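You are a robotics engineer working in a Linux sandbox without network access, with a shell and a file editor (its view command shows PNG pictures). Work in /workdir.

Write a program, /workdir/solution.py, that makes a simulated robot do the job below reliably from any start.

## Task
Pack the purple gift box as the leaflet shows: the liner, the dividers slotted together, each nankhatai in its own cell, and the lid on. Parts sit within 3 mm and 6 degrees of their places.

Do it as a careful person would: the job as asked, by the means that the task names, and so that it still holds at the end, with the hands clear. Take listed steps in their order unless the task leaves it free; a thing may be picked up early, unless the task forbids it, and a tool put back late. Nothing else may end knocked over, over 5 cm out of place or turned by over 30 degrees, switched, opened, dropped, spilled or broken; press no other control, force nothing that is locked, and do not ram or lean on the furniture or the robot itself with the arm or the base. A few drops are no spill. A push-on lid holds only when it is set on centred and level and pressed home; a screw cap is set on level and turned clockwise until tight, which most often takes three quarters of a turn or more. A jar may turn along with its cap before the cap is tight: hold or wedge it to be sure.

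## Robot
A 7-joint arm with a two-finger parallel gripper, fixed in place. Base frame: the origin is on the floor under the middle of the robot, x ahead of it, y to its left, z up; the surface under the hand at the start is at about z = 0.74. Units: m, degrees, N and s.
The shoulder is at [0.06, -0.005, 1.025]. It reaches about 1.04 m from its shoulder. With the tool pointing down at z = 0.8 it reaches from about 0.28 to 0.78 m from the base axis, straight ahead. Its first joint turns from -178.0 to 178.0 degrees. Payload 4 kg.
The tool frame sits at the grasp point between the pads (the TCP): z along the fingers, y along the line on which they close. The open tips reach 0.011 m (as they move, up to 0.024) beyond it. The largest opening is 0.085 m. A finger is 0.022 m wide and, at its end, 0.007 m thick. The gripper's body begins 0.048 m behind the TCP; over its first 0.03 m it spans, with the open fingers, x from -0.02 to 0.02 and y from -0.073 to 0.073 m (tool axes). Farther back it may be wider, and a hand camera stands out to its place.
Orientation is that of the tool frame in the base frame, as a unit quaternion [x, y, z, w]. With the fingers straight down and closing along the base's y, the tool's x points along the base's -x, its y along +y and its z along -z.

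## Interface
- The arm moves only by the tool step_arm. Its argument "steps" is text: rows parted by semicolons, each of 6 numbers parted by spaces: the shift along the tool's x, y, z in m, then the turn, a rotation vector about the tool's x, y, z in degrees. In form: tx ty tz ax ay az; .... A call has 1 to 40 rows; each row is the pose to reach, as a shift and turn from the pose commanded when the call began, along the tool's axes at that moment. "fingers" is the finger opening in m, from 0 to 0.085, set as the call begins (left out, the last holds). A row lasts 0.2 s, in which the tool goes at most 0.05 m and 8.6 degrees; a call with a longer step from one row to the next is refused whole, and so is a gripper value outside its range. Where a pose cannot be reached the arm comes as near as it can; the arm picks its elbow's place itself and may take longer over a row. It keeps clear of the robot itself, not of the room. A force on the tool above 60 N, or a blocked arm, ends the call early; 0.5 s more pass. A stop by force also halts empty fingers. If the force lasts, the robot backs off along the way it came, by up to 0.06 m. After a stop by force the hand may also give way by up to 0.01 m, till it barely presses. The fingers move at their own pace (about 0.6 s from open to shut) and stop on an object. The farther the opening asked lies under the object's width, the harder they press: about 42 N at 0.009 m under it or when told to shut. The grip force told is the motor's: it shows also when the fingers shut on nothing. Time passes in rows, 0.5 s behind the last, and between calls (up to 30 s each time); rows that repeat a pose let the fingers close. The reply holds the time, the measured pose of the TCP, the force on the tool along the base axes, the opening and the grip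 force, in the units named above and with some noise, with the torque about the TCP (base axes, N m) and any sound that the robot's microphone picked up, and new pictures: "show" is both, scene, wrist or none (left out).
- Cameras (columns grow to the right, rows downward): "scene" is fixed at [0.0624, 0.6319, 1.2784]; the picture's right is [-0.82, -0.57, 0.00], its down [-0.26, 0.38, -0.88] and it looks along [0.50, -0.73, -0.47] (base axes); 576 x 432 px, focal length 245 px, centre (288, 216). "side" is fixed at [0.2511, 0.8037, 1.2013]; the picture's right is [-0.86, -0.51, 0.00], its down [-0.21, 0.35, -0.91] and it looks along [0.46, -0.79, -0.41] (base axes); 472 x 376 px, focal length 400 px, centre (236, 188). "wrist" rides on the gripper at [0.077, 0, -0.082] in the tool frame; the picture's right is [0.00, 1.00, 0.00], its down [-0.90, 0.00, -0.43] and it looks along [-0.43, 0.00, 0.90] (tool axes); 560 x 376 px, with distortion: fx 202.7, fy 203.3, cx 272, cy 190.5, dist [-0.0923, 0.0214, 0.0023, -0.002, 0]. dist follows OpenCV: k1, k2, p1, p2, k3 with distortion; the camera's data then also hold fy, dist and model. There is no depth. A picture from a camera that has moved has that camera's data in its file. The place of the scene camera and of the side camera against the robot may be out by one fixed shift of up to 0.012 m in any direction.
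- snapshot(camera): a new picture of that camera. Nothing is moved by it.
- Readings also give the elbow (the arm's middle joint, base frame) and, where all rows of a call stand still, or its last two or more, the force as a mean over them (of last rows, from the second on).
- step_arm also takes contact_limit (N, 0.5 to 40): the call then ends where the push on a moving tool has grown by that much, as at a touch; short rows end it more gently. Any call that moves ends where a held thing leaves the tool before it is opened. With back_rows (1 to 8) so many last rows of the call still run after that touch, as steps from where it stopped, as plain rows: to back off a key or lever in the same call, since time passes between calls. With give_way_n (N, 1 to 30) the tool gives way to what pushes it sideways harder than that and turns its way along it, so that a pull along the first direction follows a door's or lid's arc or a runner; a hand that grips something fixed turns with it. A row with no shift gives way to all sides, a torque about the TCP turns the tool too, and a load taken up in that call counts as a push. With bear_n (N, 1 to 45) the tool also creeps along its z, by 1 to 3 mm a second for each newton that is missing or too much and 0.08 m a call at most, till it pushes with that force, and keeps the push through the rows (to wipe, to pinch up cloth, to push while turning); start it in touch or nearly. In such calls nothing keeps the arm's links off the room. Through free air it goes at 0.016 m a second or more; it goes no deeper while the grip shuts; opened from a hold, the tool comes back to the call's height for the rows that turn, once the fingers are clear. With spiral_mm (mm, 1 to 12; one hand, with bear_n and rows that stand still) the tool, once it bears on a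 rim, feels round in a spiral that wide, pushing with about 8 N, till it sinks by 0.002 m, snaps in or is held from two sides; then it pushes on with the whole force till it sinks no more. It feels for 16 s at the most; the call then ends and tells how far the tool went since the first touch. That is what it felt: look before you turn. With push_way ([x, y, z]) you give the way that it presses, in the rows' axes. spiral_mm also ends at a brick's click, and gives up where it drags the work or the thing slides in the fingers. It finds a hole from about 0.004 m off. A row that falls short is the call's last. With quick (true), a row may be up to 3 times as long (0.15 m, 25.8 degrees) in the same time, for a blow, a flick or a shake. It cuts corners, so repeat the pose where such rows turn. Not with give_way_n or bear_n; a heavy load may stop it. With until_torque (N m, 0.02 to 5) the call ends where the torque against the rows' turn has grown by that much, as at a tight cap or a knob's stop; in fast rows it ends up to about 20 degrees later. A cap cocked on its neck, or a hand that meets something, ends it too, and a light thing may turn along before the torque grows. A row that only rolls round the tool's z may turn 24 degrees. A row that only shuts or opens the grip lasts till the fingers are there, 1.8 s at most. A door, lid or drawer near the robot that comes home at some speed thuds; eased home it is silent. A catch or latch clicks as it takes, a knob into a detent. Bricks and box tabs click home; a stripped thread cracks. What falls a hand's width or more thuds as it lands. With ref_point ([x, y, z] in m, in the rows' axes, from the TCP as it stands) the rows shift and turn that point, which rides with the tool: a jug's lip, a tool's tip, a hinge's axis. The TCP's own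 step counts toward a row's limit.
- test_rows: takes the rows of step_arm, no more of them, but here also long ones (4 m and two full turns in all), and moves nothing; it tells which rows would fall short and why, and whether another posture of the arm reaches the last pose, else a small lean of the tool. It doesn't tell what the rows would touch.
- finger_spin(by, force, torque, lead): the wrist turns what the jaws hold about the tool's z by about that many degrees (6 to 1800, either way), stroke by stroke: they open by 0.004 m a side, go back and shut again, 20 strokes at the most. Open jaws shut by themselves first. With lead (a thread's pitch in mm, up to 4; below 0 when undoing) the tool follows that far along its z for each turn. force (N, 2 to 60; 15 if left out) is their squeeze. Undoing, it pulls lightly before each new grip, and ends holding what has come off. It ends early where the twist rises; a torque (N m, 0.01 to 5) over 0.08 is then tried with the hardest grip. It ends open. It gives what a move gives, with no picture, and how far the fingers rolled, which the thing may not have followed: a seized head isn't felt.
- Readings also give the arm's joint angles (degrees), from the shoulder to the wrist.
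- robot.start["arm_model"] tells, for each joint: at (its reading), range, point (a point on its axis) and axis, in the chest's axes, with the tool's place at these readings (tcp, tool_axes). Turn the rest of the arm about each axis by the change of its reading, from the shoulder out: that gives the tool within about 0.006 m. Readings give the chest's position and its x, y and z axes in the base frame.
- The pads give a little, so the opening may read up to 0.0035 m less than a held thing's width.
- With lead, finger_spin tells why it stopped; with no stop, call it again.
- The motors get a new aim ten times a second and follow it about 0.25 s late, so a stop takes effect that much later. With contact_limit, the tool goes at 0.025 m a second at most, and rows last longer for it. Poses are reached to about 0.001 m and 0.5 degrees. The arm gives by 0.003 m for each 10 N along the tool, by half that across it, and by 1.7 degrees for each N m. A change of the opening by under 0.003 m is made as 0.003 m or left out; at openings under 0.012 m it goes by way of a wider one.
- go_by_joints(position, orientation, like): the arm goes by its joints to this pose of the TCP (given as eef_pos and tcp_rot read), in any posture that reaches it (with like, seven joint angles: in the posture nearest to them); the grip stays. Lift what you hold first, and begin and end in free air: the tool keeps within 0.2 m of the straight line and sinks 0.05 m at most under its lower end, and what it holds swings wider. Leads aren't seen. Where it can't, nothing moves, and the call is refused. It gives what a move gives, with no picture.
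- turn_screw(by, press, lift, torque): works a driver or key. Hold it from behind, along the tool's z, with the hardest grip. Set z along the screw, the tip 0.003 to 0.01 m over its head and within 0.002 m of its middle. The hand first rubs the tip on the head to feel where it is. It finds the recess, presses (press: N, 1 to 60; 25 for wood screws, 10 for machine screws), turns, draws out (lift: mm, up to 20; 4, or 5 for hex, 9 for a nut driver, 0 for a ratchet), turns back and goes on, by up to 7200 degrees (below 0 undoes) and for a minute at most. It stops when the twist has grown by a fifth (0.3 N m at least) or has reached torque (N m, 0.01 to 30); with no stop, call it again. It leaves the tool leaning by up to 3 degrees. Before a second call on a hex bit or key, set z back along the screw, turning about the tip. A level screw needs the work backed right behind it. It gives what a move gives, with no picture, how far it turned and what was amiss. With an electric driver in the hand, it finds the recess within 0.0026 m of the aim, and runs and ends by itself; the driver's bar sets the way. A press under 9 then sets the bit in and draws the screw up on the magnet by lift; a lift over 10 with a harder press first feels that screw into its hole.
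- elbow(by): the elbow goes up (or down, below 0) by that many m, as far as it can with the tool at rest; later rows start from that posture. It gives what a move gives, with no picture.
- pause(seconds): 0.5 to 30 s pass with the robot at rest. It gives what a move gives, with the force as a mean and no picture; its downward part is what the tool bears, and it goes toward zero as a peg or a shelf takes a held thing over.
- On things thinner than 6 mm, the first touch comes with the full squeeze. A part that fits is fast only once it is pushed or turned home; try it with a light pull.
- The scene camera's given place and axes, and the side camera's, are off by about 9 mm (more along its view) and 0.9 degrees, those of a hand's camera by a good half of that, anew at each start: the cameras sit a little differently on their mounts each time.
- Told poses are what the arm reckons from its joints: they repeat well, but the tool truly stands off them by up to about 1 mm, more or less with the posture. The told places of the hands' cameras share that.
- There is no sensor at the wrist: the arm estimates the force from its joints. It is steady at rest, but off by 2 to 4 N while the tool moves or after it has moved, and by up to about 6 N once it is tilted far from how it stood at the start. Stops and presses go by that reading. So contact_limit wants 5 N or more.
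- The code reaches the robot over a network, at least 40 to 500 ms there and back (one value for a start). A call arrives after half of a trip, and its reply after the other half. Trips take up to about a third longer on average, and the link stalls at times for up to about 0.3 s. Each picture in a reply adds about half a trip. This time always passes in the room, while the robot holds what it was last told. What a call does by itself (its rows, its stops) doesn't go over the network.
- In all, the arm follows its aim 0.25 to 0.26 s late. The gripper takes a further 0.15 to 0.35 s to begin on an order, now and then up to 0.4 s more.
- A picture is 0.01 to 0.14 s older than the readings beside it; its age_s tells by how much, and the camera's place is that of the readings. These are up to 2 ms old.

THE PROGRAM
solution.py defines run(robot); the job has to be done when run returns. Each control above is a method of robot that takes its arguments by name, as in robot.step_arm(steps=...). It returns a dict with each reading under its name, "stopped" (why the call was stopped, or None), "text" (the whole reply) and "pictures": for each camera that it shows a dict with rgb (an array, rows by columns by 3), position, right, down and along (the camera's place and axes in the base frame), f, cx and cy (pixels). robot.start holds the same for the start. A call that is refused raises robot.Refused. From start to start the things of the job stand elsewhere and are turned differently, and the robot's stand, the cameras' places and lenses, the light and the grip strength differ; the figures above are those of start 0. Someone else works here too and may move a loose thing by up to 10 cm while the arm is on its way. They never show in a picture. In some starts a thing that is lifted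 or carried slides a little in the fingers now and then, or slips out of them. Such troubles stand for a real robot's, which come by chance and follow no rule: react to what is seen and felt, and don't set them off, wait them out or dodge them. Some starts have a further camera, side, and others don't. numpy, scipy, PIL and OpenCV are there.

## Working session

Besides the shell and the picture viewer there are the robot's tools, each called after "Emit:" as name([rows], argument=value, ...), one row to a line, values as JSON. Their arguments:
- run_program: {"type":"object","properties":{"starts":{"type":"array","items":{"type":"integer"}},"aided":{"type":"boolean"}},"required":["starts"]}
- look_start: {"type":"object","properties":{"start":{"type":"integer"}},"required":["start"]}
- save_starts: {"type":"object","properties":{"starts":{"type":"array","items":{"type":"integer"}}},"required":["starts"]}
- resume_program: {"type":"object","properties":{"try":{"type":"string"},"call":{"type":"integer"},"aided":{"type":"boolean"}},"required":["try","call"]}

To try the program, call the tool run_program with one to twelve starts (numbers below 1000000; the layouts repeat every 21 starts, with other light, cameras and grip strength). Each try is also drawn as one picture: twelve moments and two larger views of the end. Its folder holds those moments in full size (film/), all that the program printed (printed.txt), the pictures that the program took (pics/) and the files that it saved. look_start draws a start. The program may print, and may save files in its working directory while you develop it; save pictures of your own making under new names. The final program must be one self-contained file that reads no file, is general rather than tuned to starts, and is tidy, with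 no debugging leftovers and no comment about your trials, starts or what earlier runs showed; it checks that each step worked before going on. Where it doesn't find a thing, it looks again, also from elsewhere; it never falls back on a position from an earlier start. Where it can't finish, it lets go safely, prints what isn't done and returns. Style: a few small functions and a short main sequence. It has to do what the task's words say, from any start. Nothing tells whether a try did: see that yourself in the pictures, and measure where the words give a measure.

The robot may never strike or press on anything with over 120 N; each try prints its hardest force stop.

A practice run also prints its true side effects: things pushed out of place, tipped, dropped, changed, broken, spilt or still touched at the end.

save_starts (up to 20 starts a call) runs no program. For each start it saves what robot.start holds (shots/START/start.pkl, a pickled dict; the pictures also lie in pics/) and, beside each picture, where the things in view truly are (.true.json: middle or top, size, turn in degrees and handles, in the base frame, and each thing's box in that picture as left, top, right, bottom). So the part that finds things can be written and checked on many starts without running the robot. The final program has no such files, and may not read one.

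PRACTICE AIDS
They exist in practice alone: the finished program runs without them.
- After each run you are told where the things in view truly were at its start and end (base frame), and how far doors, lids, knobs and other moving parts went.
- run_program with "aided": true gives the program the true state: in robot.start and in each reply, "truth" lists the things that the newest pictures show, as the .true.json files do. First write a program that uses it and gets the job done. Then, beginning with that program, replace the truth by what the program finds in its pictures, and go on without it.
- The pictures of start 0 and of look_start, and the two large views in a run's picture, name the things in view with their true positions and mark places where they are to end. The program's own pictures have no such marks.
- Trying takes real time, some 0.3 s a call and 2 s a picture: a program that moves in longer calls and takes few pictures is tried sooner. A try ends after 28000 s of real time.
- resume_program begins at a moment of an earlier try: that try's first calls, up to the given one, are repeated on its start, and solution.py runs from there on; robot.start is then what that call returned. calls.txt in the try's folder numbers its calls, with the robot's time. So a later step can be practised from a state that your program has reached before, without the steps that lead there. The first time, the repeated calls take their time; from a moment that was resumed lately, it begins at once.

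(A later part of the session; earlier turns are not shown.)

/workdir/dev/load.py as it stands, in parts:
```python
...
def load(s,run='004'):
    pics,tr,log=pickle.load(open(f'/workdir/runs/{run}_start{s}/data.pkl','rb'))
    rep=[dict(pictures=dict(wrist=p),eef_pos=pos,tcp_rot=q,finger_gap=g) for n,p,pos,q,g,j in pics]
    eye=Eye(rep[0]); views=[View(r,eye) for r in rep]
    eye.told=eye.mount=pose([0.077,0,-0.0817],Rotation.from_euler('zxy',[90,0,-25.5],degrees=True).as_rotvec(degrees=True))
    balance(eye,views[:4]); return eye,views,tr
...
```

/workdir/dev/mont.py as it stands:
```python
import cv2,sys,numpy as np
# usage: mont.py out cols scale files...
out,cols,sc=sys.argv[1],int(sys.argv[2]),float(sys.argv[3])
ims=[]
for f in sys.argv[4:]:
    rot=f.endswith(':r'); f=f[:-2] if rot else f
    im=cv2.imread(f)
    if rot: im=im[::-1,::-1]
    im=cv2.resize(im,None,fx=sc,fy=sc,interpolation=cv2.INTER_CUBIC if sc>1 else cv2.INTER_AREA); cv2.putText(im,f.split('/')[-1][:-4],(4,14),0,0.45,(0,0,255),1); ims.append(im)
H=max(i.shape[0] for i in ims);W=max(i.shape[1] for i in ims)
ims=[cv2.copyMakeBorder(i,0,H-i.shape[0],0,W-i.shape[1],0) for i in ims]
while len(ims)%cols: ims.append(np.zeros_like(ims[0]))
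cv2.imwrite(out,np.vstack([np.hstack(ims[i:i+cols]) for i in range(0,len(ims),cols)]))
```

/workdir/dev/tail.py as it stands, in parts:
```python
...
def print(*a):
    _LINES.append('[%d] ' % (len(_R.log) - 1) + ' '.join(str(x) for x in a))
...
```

View /workdir/v/s0_scene.png

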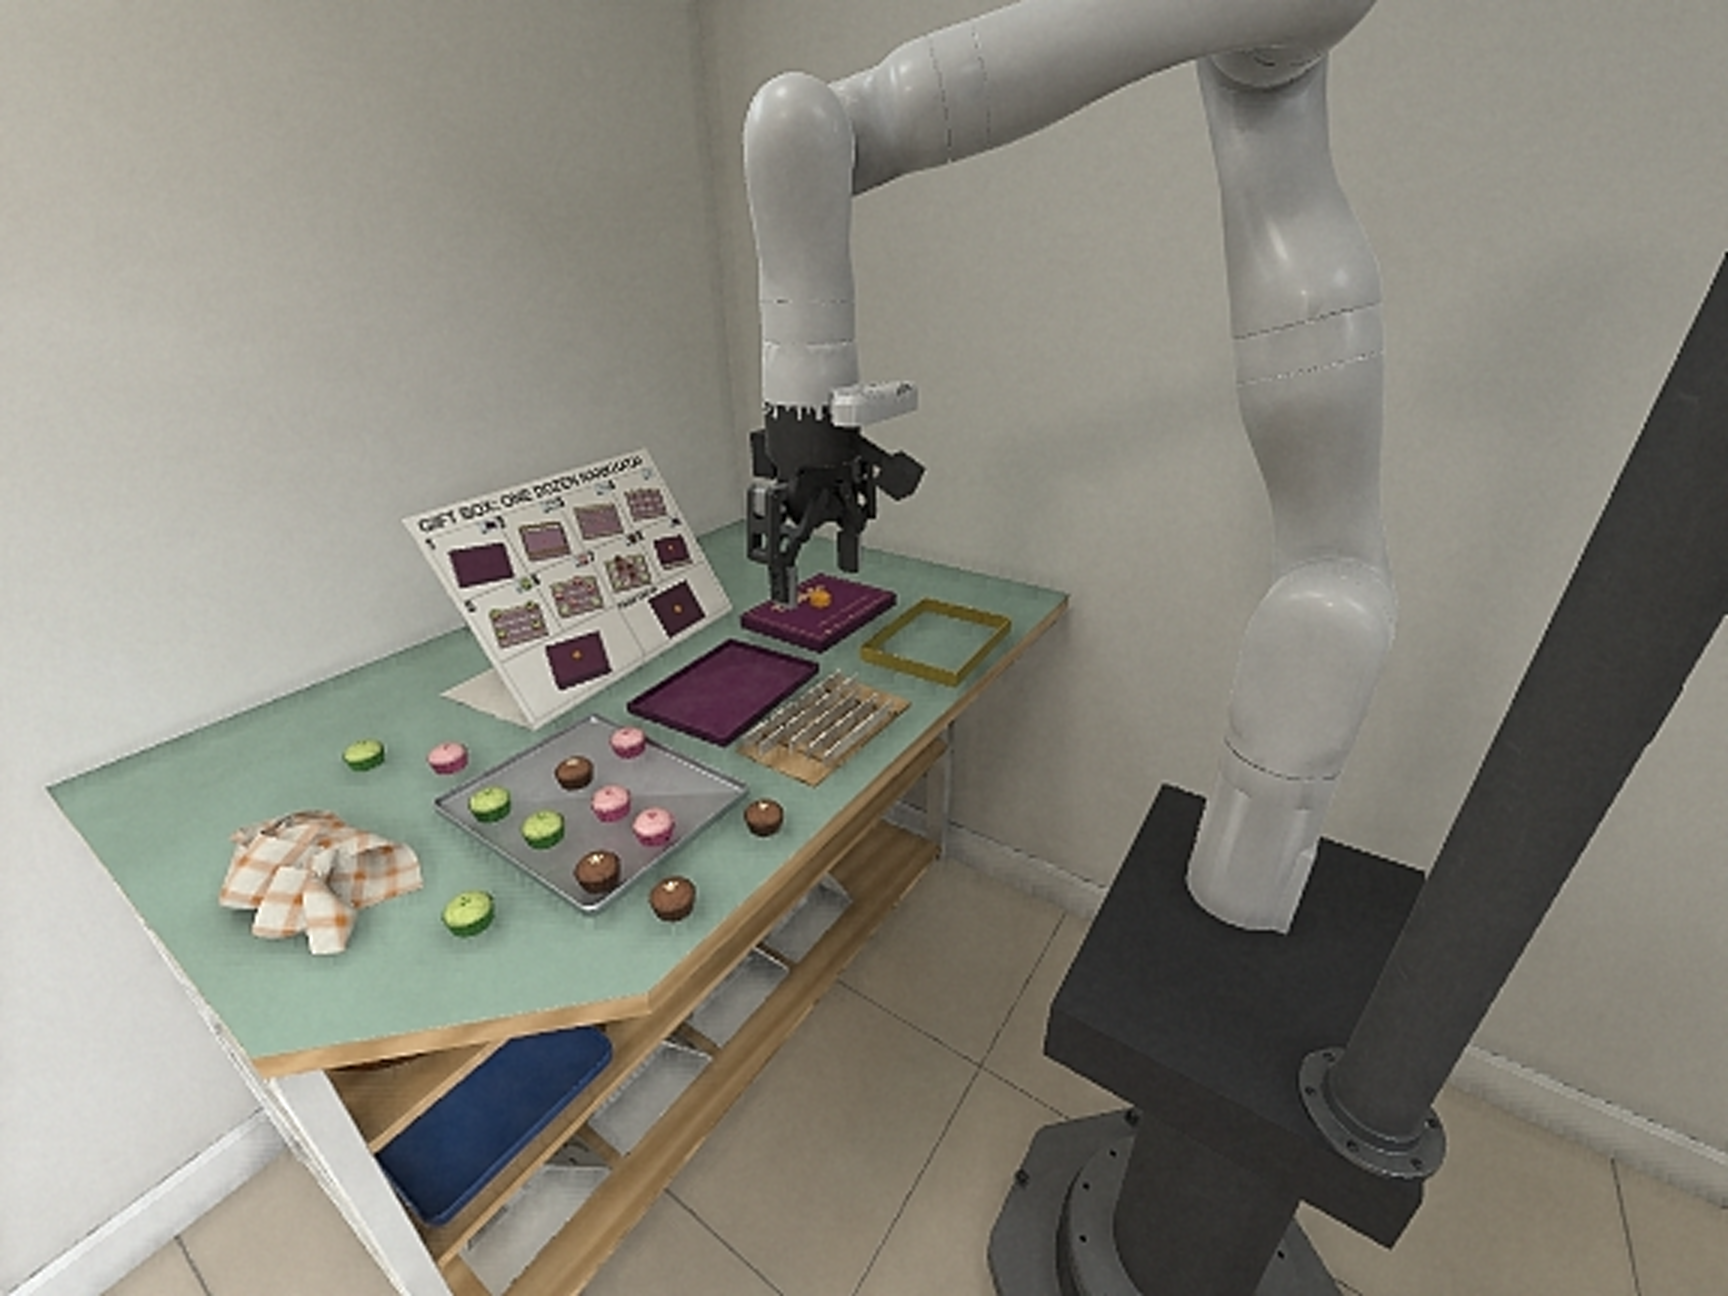

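```bash
cd /workdir && ls runs/004_start21 runs/004_start21/pics runs/005_start0 runs/003_start0/pics shots/0 shots/0/pics; python3 -c "
import json;d=json.load(open('shots/0/pics/'+[f for f in __import__('os').listdir('shots/0/pics') if 'scene.true' in f][0]));print(json.dumps(d)[:3500])"; cat dev/lib0.py; cat runs/005_start0/calls.txt | head -8
```

```text
runs/003_start0/pics:
000_scene.json
000_scene.png
000_side.json
000_side.png
000_wrist.json
000_wrist.png
006_wrist.json
006_wrist.png
009_wrist.json
009_wrist.png
011_wrist.json
011_wrist.png
014_wrist.json
014_wrist.png
016_wrist.json
016_wrist.png
019_wrist.json
019_wrist.png
021_wrist.json
021_wrist.png
025_wrist.json
025_wrist.png
029_wrist.json
029_wrist.png
032_wrist.json
032_wrist.png
036_wrist.json
036_wrist.png
040_wrist.json
040_wrist.png
044_wrist.json
044_wrist.png
049_side.json
049_side.png
052_side.json
052_side.png
056_wrist.json
056_wrist.png
074_wrist.json
074_wrist.png
076_wrist.json
076_wrist.png
083_wrist.json
083_wrist.png

runs/004_start21:
calls.txt
data.pkl
film
film.png
pics
printed.txt
solution.py

runs/004_start21/pics:
000_scene.json
000_scene.png
000_side.json
000_side.png
000_wrist.json
000_wrist.png
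003_wrist.json
003_wrist.png
004_wrist.json
004_wrist.png
005_wrist.json
005_wrist.png
007_wrist.json
007_wrist.png
008_wrist.json
008_wrist.png
010_wrist.json
010_wrist.png
011_wrist.json
011_wrist.png
012_wrist.json
012_wrist.png
014_wrist.json
014_wrist.png
015_wrist.json
015_wrist.png
016_wrist.json
016_wrist.png

runs/005_start0:
calls.txt
data.pkl
film
film.png
pics
printed.txt
solution.py

shots/0:
pics
start.pkl

shots/0/pics:
000_scene.json
000_scene.png
000_scene.true.json
000_side.json
000_side.png
000_side.true.json
000_wrist.json
000_wrist.png
000_wrist.true.json
{"time_s": 0.0, "things": [{"name": "gift box", "centre": [0.728, -0.001, 0.748], "size": [0.22, 0.168, 0.016], "yaw": -85.0, "tilt": 0, "foot_top_z": [0.74, 0.756], "box": [209, 213, 273, 250]}, {"name": "gold liner", "centre": [0.55, -0.29, 0.752], "size": [0.213, 0.161, 0.024], "yaw": -87.0, "tilt": 0, "foot_top_z": [0.74, 0.764], "box": [287, 199, 337, 229]}, {"name": "long divider", "centre": [0.608, -0.007, 0.755], "size": [0.205, 0.002, 0.018], "yaw": -90.0, "tilt": 0, "foot_top_z": [0.746, 0.764], "box": [248, 223, 281, 250]}, {"name": "long divider", "centre": [0.582, -0.007, 0.755], "size": [0.205, 0.002, 0.018], "yaw": -90.0, "tilt": 0, "foot_top_z": [0.746, 0.764], "box": [253, 225, 286, 252]}, {"name": "short divider", "centre": [0.556, -0.007, 0.755], "size": [0.153, 0.002, 0.018], "yaw": -90.0, "tilt": 0, "foot_top_z": [0.746, 0.764], "box": [263, 229, 287, 251]}, {"name": "short divider", "centre": [0.53, -0.006, 0.755], "size": [0.153, 0.002, 0.018], "yaw": -90.0, "tilt": 0, "foot_top_z": [0.746, 0.764], "box": [269, 231, 293, 253]}, {"name": "short divider", "centre": [0.504, -0.006, 0.755], "size": [0.153, 0.002, 0.018], "yaw": -90.0, "tilt": 0, "foot_top_z": [0.746, 0.764], "box":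 [274, 233, 298, 256]}, {"name": "pistachio nankhatai", "centre": [0.98, 0.367, 0.754], "size": [0.042, 0.042, 0.028], "yaw": 56.0, "tilt": 0, "foot_top_z": [0.74, 0.768], "box": [114, 247, 128, 257]}, {"name": "pistachio nankhatai", "centre": [0.677, 0.327, 0.758], "size": [0.042, 0.042, 0.028], "yaw": 120.0, "tilt": 0, "foot_top_z": [0.744, 0.772], "box": [174, 270, 188, 283]}, {"name": "pistachio nankhatai", "centre": [0.761, 0.335, 0.758], "size": [0.042, 0.042, 0.028], "yaw": -176.0, "tilt": 0, "foot_top_z": [0.744, 0.772], "box": [156, 262, 170, 274]}, {"name": "pistachio nankhatai", "centre": [0.639, 0.432, 0.754], "size": [0.042, 0.042, 0.028], "yaw": -171.0, "tilt": 0, "foot_top_z": [0.74, 0.768], "box": [147, 297, 165, 313]}, {"name": "rose nankhatai", "centre": [0.584, 0.26, 0.758], "size": [0.042, 0.042, 0.028], "yaw": -90.0, "tilt": 0, "foot_top_z": [0.744, 0.772], "box": [211, 269, 225, 282]}, {"name": "rose nankhatai", "centre": [0.652, 0.26, 0.758], "size": [0.042, 0.042, 0.028], "yaw": -90.0, "tilt": 0, "foot_top_z": [0.744, 0.772], "box": [197, 262, 210, 274]}, {"name": "rose nankhatai", "centre": [0.728, 0.173, 0.758], "size": [0.042, 0.042, 0.028], "yaw": -35.0, "tilt": 0, "foot_top_z": [0.744, 0.772], "box": [203, 242, 215, 253]}, {"name": "rose nankhatai", "centre": [0.889, 0.313, 0.754], "size": [0.042, 0.042, 0.028], "yaw": -59.0, "tilt": 0, "foot_top_z": [0.74, 0.768], "box": [143, 248, 156, 258]}, {"name": "cocoa nankhatai", "centre": [0.58, 0.334, 0.758], "size": [0.042, 0.042, 0.028], "yaw": 20.0, "tilt": 0, "foot_top_z": [0.744, 0.772], "box": [191, 283, 207, 298]}]}
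import numpy as np, cv2, pickle
from scipy.spatial.transform import Rotation as Rot
def Rz(d): return Rot.from_euler('z',d,degrees=True).as_matrix()
def tool(yaw,tilt=0,az=0):
    """tool x along heading yaw, fingers down, then leaned by tilt toward azimuth az"""
    R=Rz(yaw)@np.diag([1.,-1,-1])
    ax=Rz(az)@np.array([0,-1.,0])
    return Rot.from_rotvec(np.radians(tilt)*ax).as_matrix()@R
class Arm:
    def __init__(s,robot):
        s.r=robot; s.take(robot.start); s.cp,s.cR=s.p.copy(),s.R.copy(); s.log=[]
    def take(s,o):
        s.o=o; s.p=np.array(o['eef_pos']); s.R=Rot.from_quat(o['tcp_rot']).as_matrix(); return o
    def rows(s,p,R,v=0.045,w=8.,hold=0):
        d=s.cR.T@(np.array(p)-s.cp); a=Rot.from_matrix(s.cR.T@R).as_rotvec(degrees=True)
        n=int(max(1,np.ceil(np.linalg.norm(d)/v),np.ceil(np.linalg.norm(a)/w)))
        return [np.r_[d,a]*min(1,(i+1)/n) for i in range(n+hold)]
    def go(s,p,R,v=0.045,w=8.,hold=0,**k):
        rows=s.rows(p,R,v,w,hold)
        o=s.take(s.r.step_arm(steps=';'.join(' '.join('%.5f'%x for x in r) for r in rows),**k))
        s.cp,s.cR=np.array(p,float),R
        if o['stopped'] or 'out of reach' in o['text']: s.cp,s.cR=s.p.copy(),s.R.copy()
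        pass
        s.log.append({k:v for k,v in o.items() if k!='truth'})
        return o
    def joints(s,p,R,**k):
        o=s.take(s.r.go_by_joints(position=[float(x) for x in p],orientation=[float(x) for x in Rot.from_matrix(R).as_quat()],**k))
        s.cp,s.cR=np.array(p,float),R
        return o
1 12.6 s go_by_joints
2 13.8 s step_arm
3 14.7 s step_arm
4 15.7 s step_arm
5 16.7 s step_arm
6 17.6 s step_arm
7 18.6 s step_arm
8 19.6 s step_arm
```

```bash
cd /workdir && python3 dev/mont.py v/a.png 3 1.1 runs/003_start0/pics/0{06,09,11,14,16,19,21,25,29,32,36,40}_wrist.png && python3 dev/mont.py v/b.png 1 3 runs/004_start21/pics/016_wrist.png
```

```text
(no output)
```

View /workdir/v/a.png

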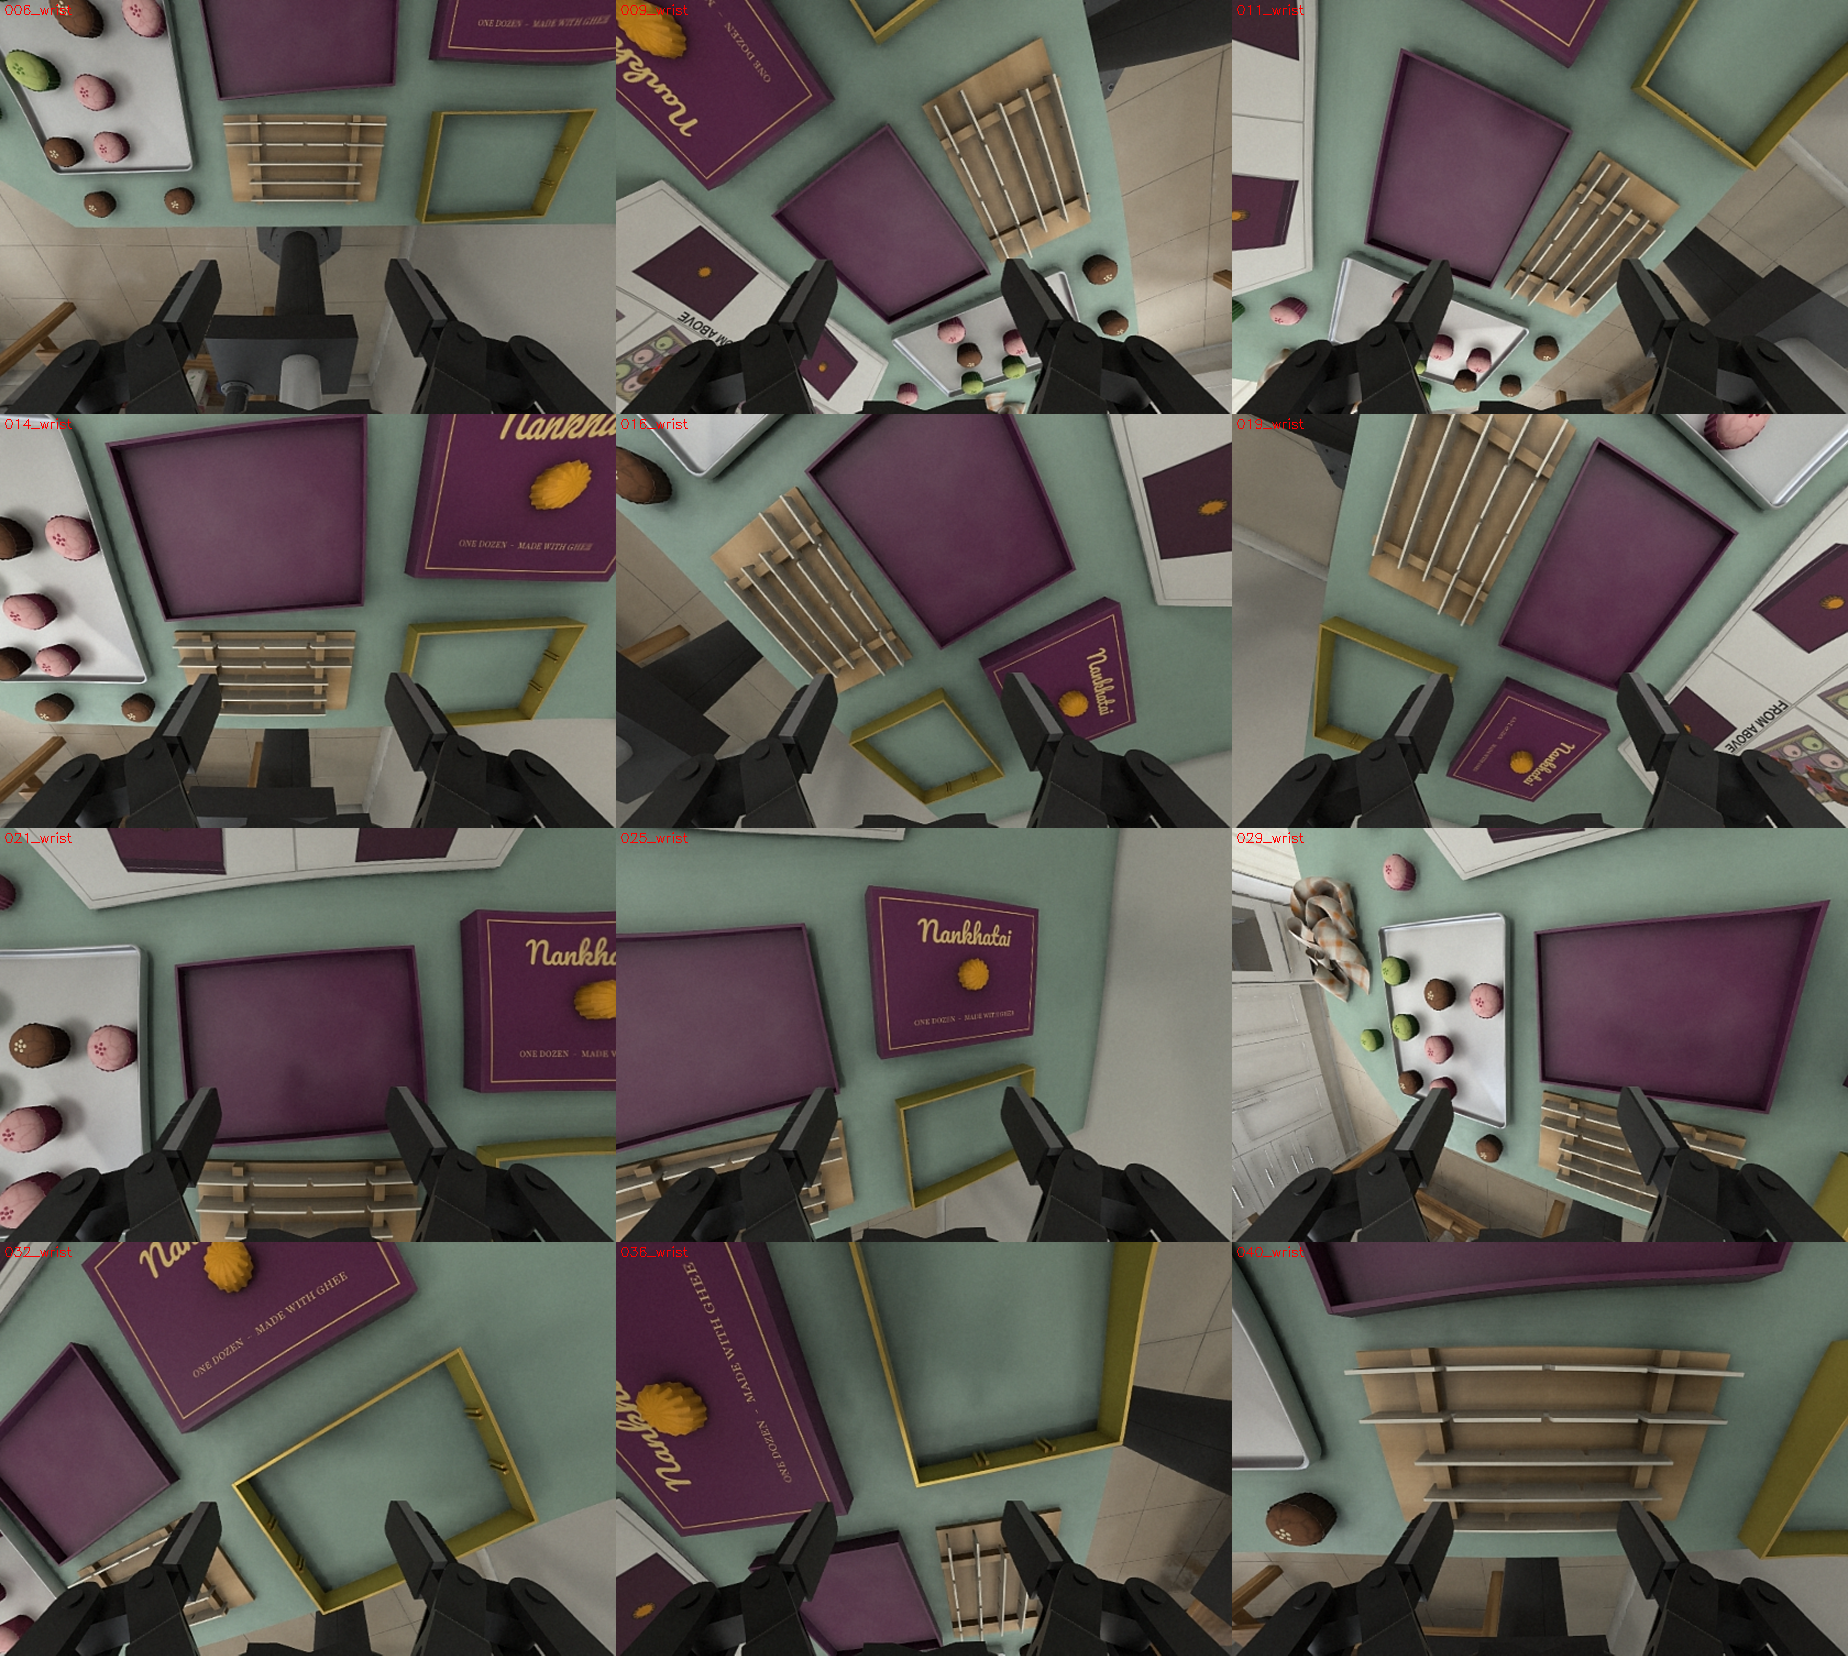

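View /workdir/v/b.png

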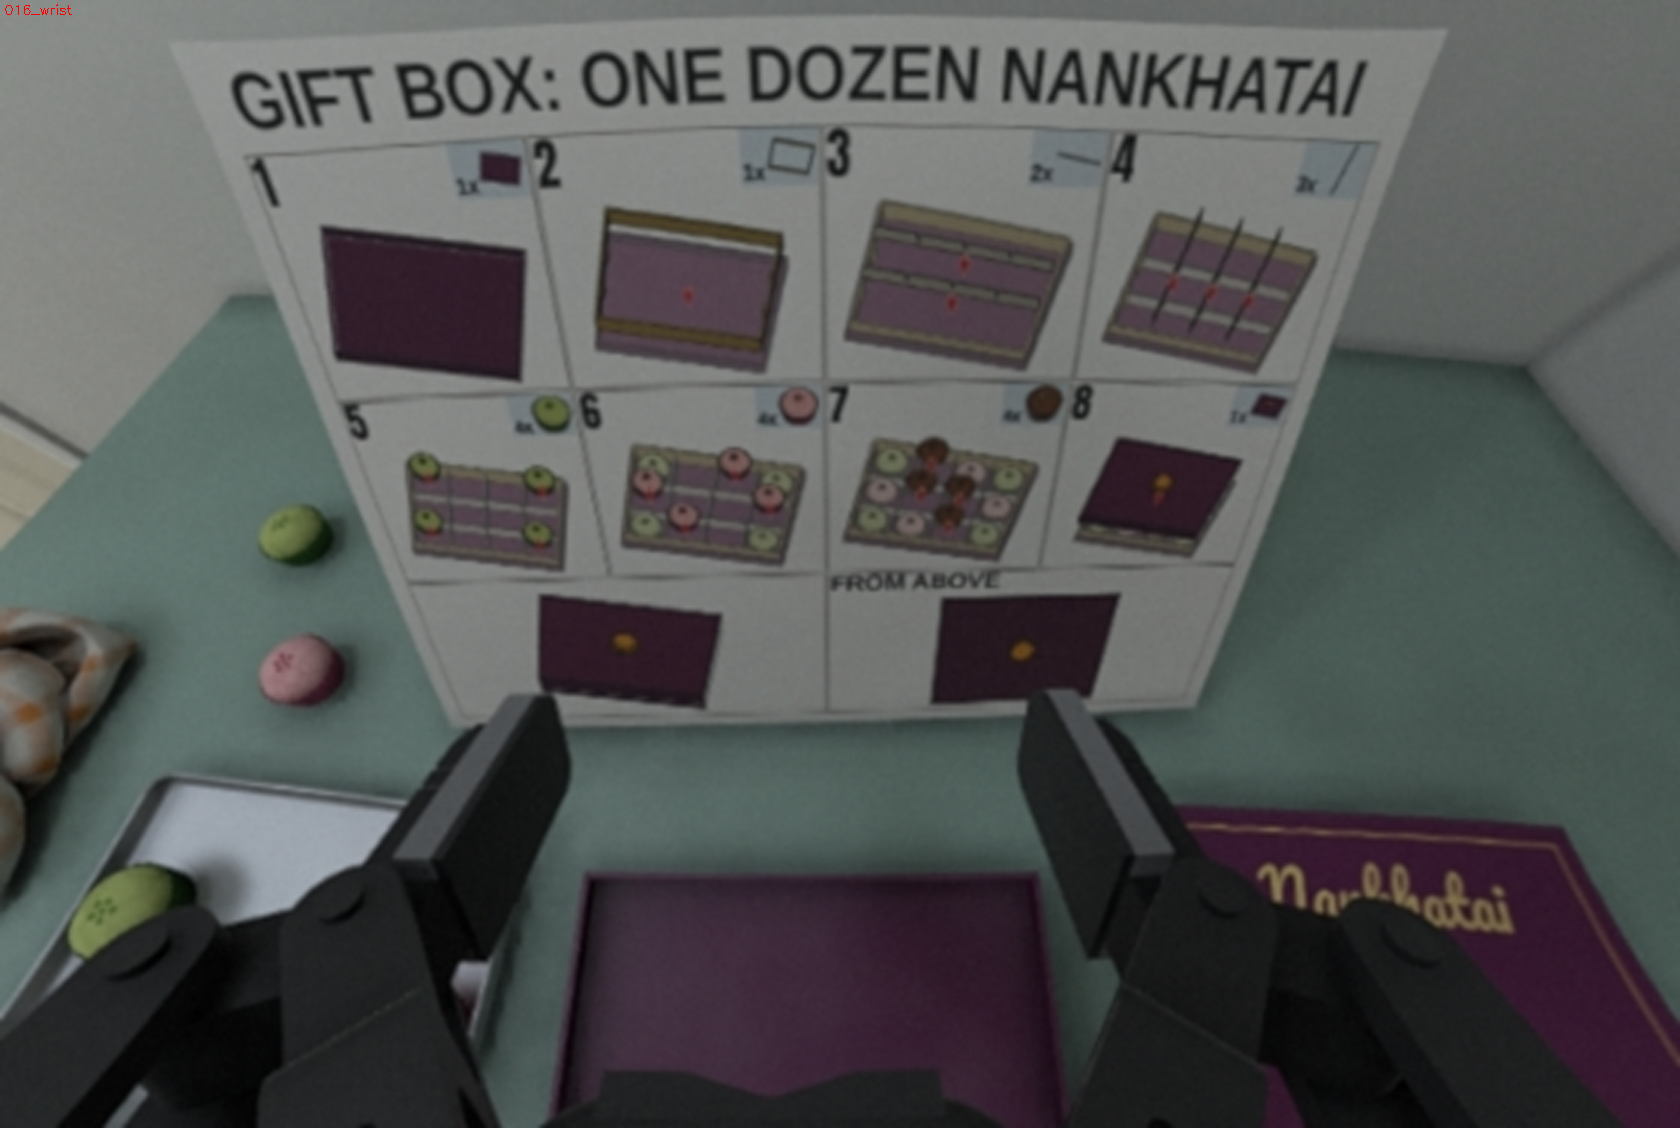

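```bash
cd /workdir && cat > dev/lay.py <<'E'
import json,glob,numpy as np,pickle
for s in range(20):
    th={}
    for f in glob.glob(f'shots/{s}/pics/*.true.json'):
        for t in json.load(open(f))['things']: th[(t['name'],tuple(t['centre']))]=t
    st=pickle.load(open(f'shots/{s}/start.pkl','rb'))
    sh=np.array(st['chest position'])+st['arm_model']['point'][1]
    def pol(c): d=np.array(c[:2])-sh[:2]; return '%.2f@%4.0f'%(np.hypot(*d),np.degrees(np.arctan2(d[1],d[0])))
    g=lambda n:[t for t in th.values() if n in t['name']]
    b=g('gift box')[0]; l=g('liner')[0]; sd=g('short'); ld=g('long')
    ck=np.array([t['centre'] for t in g('nankh')]); d=ck[:,:2]-sh[:2]; r=np.hypot(*d.T); a=np.degrees(np.arctan2(d[:,1],d[:,0]))
    print(s,'sh',np.round(sh,3),'box',pol(b['centre']),b['yaw'],'liner',pol(l['centre']),l['yaw'],'rack',pol(sd[0]['centre']),sd[0]['yaw'],'cakes r %.2f-%.2f a %.0f..%.0f'%(r.min(),r.max(),a.min(),a.max()),'tcp',pol(st['eef_pos']),st['eef_pos'][2],'scene',np.round(st['pictures']['scene']['position'],2), 'side' in st['pictures'])
E
python3 dev/lay.py
```

```text
0 sh [ 0.06  -0.006  1.025] box 0.67@   0 -85.0 liner 0.57@ -30 -87.0 rack 0.50@  -0 -90.0 cakes r 0.59-0.99 a 15..37 tcp 0.41@  24 1.0378 scene [0.06 0.63 1.28] True
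1 sh [ 0.062 -0.005  1.025] box 0.68@  -0 -81.0 liner 0.58@ -28 -89.0 rack 0.49@   1 -90.0 cakes r 0.49-0.79 a 20..39 tcp 0.49@  32 1.0485 scene [0.06 0.64 1.43] True
2 sh [ 0.065 -0.002  1.025] box 0.61@  20 -47.0 liner 0.67@ -10 -41.0 rack 0.42@  13 -46.0 cakes r 0.29-0.68 a 38..69 tcp 0.40@  71 1.0586 scene [0.4  0.49 1.43] True
3 sh [ 0.062 -0.005  1.025] box 0.69@  -8 -89.0 liner 0.62@ -34 -86.0 rack 0.50@ -12 -92.0 cakes r 0.44-0.95 a 9..34 tcp 0.47@  38 1.0007 scene [ 0.23 -0.49  1.43] True
4 sh [ 0.057 -0.005  1.025] box 0.60@  -8 -95.0 liner 0.56@ -45 -88.0 rack 0.40@ -13 -89.0 cakes r 0.34-0.87 a 15..37 tcp 0.45@ -38 0.9868 scene [0.06 0.49 1.43] True
5 sh [ 0.057 -0.004  1.025] box 0.65@ -10 -86.0 liner 0.57@ -38 -86.0 rack 0.46@ -12 -90.0 cakes r 0.39-0.88 a 8..26 tcp 0.40@   9 1.0792 scene [0.41 0.64 1.43] True
6 sh [ 0.058 -0.005  1.025] box 0.63@  -5 -100.0 liner 0.56@ -35 -82.0 rack 0.45@  -4 -89.0 cakes r 0.42-0.91 a 17..39 tcp 0.38@ -37 0.9753 scene [0.24 0.49 1.28] True
7 sh [ 0.06  -0.006  1.025] box 0.57@  -6 -92.0 liner 0.54@ -38 -94.0 rack 0.40@  -9 -87.0 cakes r 0.44-0.91 a 19..43 tcp 0.41@  25 1.0753 scene [ 0.23 -0.48  1.27] True
8 sh [0.065 0.003 1.025] box 0.65@ -14 -83.0 liner 0.64@ -45 -87.0 rack 0.46@ -19 -87.0 cakes r 0.38-0.88 a 1..31 tcp 0.40@  -7 1.0728 scene [0.23 0.64 1.43] True
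9 sh [ 0.065 -0.     1.025] box 0.74@  41 3.0 liner 0.87@  22 5.0 rack 0.62@  29 -5.0 cakes r 0.31-0.69 a 47..90 tcp 0.46@  90 1.0165 scene [0.4  0.64 1.43] True
10 sh [ 0.058 -0.005  1.025] box 0.65@  -7 -89.0 liner 0.58@ -38 -90.0 rack 0.45@ -10 -91.0 cakes r 0.47-0.72 a 9..37 tcp 0.54@ -34 0.9848 scene [0.06 0.63 1.44] True
11 sh [ 0.063 -0.005  1.025] box 0.70@ -12 -90.0 liner 0.67@ -40 -92.0 rack 0.52@ -18 -82.0 cakes r 0.43-0.94 a 5..27 tcp 0.41@  42 1.0189 scene [ 0.06 -0.49  1.27] True
12 sh [ 0.057 -0.004  1.025] box 0.66@   5 -37.0 liner 0.77@ -20 -47.0 rack 0.51@  -7 -45.0 cakes r 0.28-0.76 a 13..46 tcp 0.41@  13 1.0845 scene [0.23 0.63 1.28] True
13 sh [ 0.061 -0.005  1.025] box 0.63@   7 -50.0 liner 0.74@ -19 -36.0 rack 0.51@  -7 -45.0 cakes r 0.36-0.72 a 20..60 tcp 0.49@  32 1.0149 scene [ 0.07 -0.64  1.44] True
14 sh [ 0.062 -0.005  1.025] box 0.71@   0 -47.0 liner 0.86@ -23 -47.0 rack 0.61@ -14 -46.0 cakes r 0.34-0.60 a -7..35 tcp 0.48@ -10 1.0283 scene [ 0.06 -0.49  1.43] True
15 sh [ 0.062 -0.005  1.025] box 0.64@  -8 -93.0 liner 0.60@ -42 -87.0 rack 0.45@ -13 -93.0 cakes r 0.40-0.80 a 10..36 tcp 0.39@ -14 1.0768 scene [0.07 0.64 1.28] True
16 sh [ 0.059 -0.005  1.025] box 0.64@  -9 -98.0 liner 0.60@ -41 -90.0 rack 0.45@ -12 -90.0 cakes r 0.42-0.72 a 10..26 tcp 0.49@ -26 1.0597 scene [0.06 0.49 1.43] True
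17 sh [ 0.064 -0.004  1.025] box 0.58@   4 -101.0 liner 0.47@ -29 -98.0 rack 0.39@   8 -87.0 cakes r 0.42-0.73 a 22..50 tcp 0.46@  47 0.9962 scene [0.06 0.64 1.43] True
18 sh [ 0.062 -0.005  1.025] box 0.65@   7 -42.0 liner 0.74@ -18 -40.0 rack 0.52@  -9 -45.0 cakes r 0.27-0.55 a -1..54 tcp 0.50@  32 0.9976 scene [ 0.23 -0.48  1.28] True
19 sh [ 0.062 -0.005  1.025] box 0.62@ -15 -93.0 liner 0.56@ -46 -92.0 rack 0.42@ -20 -90.0 cakes r 0.35-0.64 a 8..34 tcp 0.48@  -3 1.0047 scene [0.41 0.48 1.27] True
```

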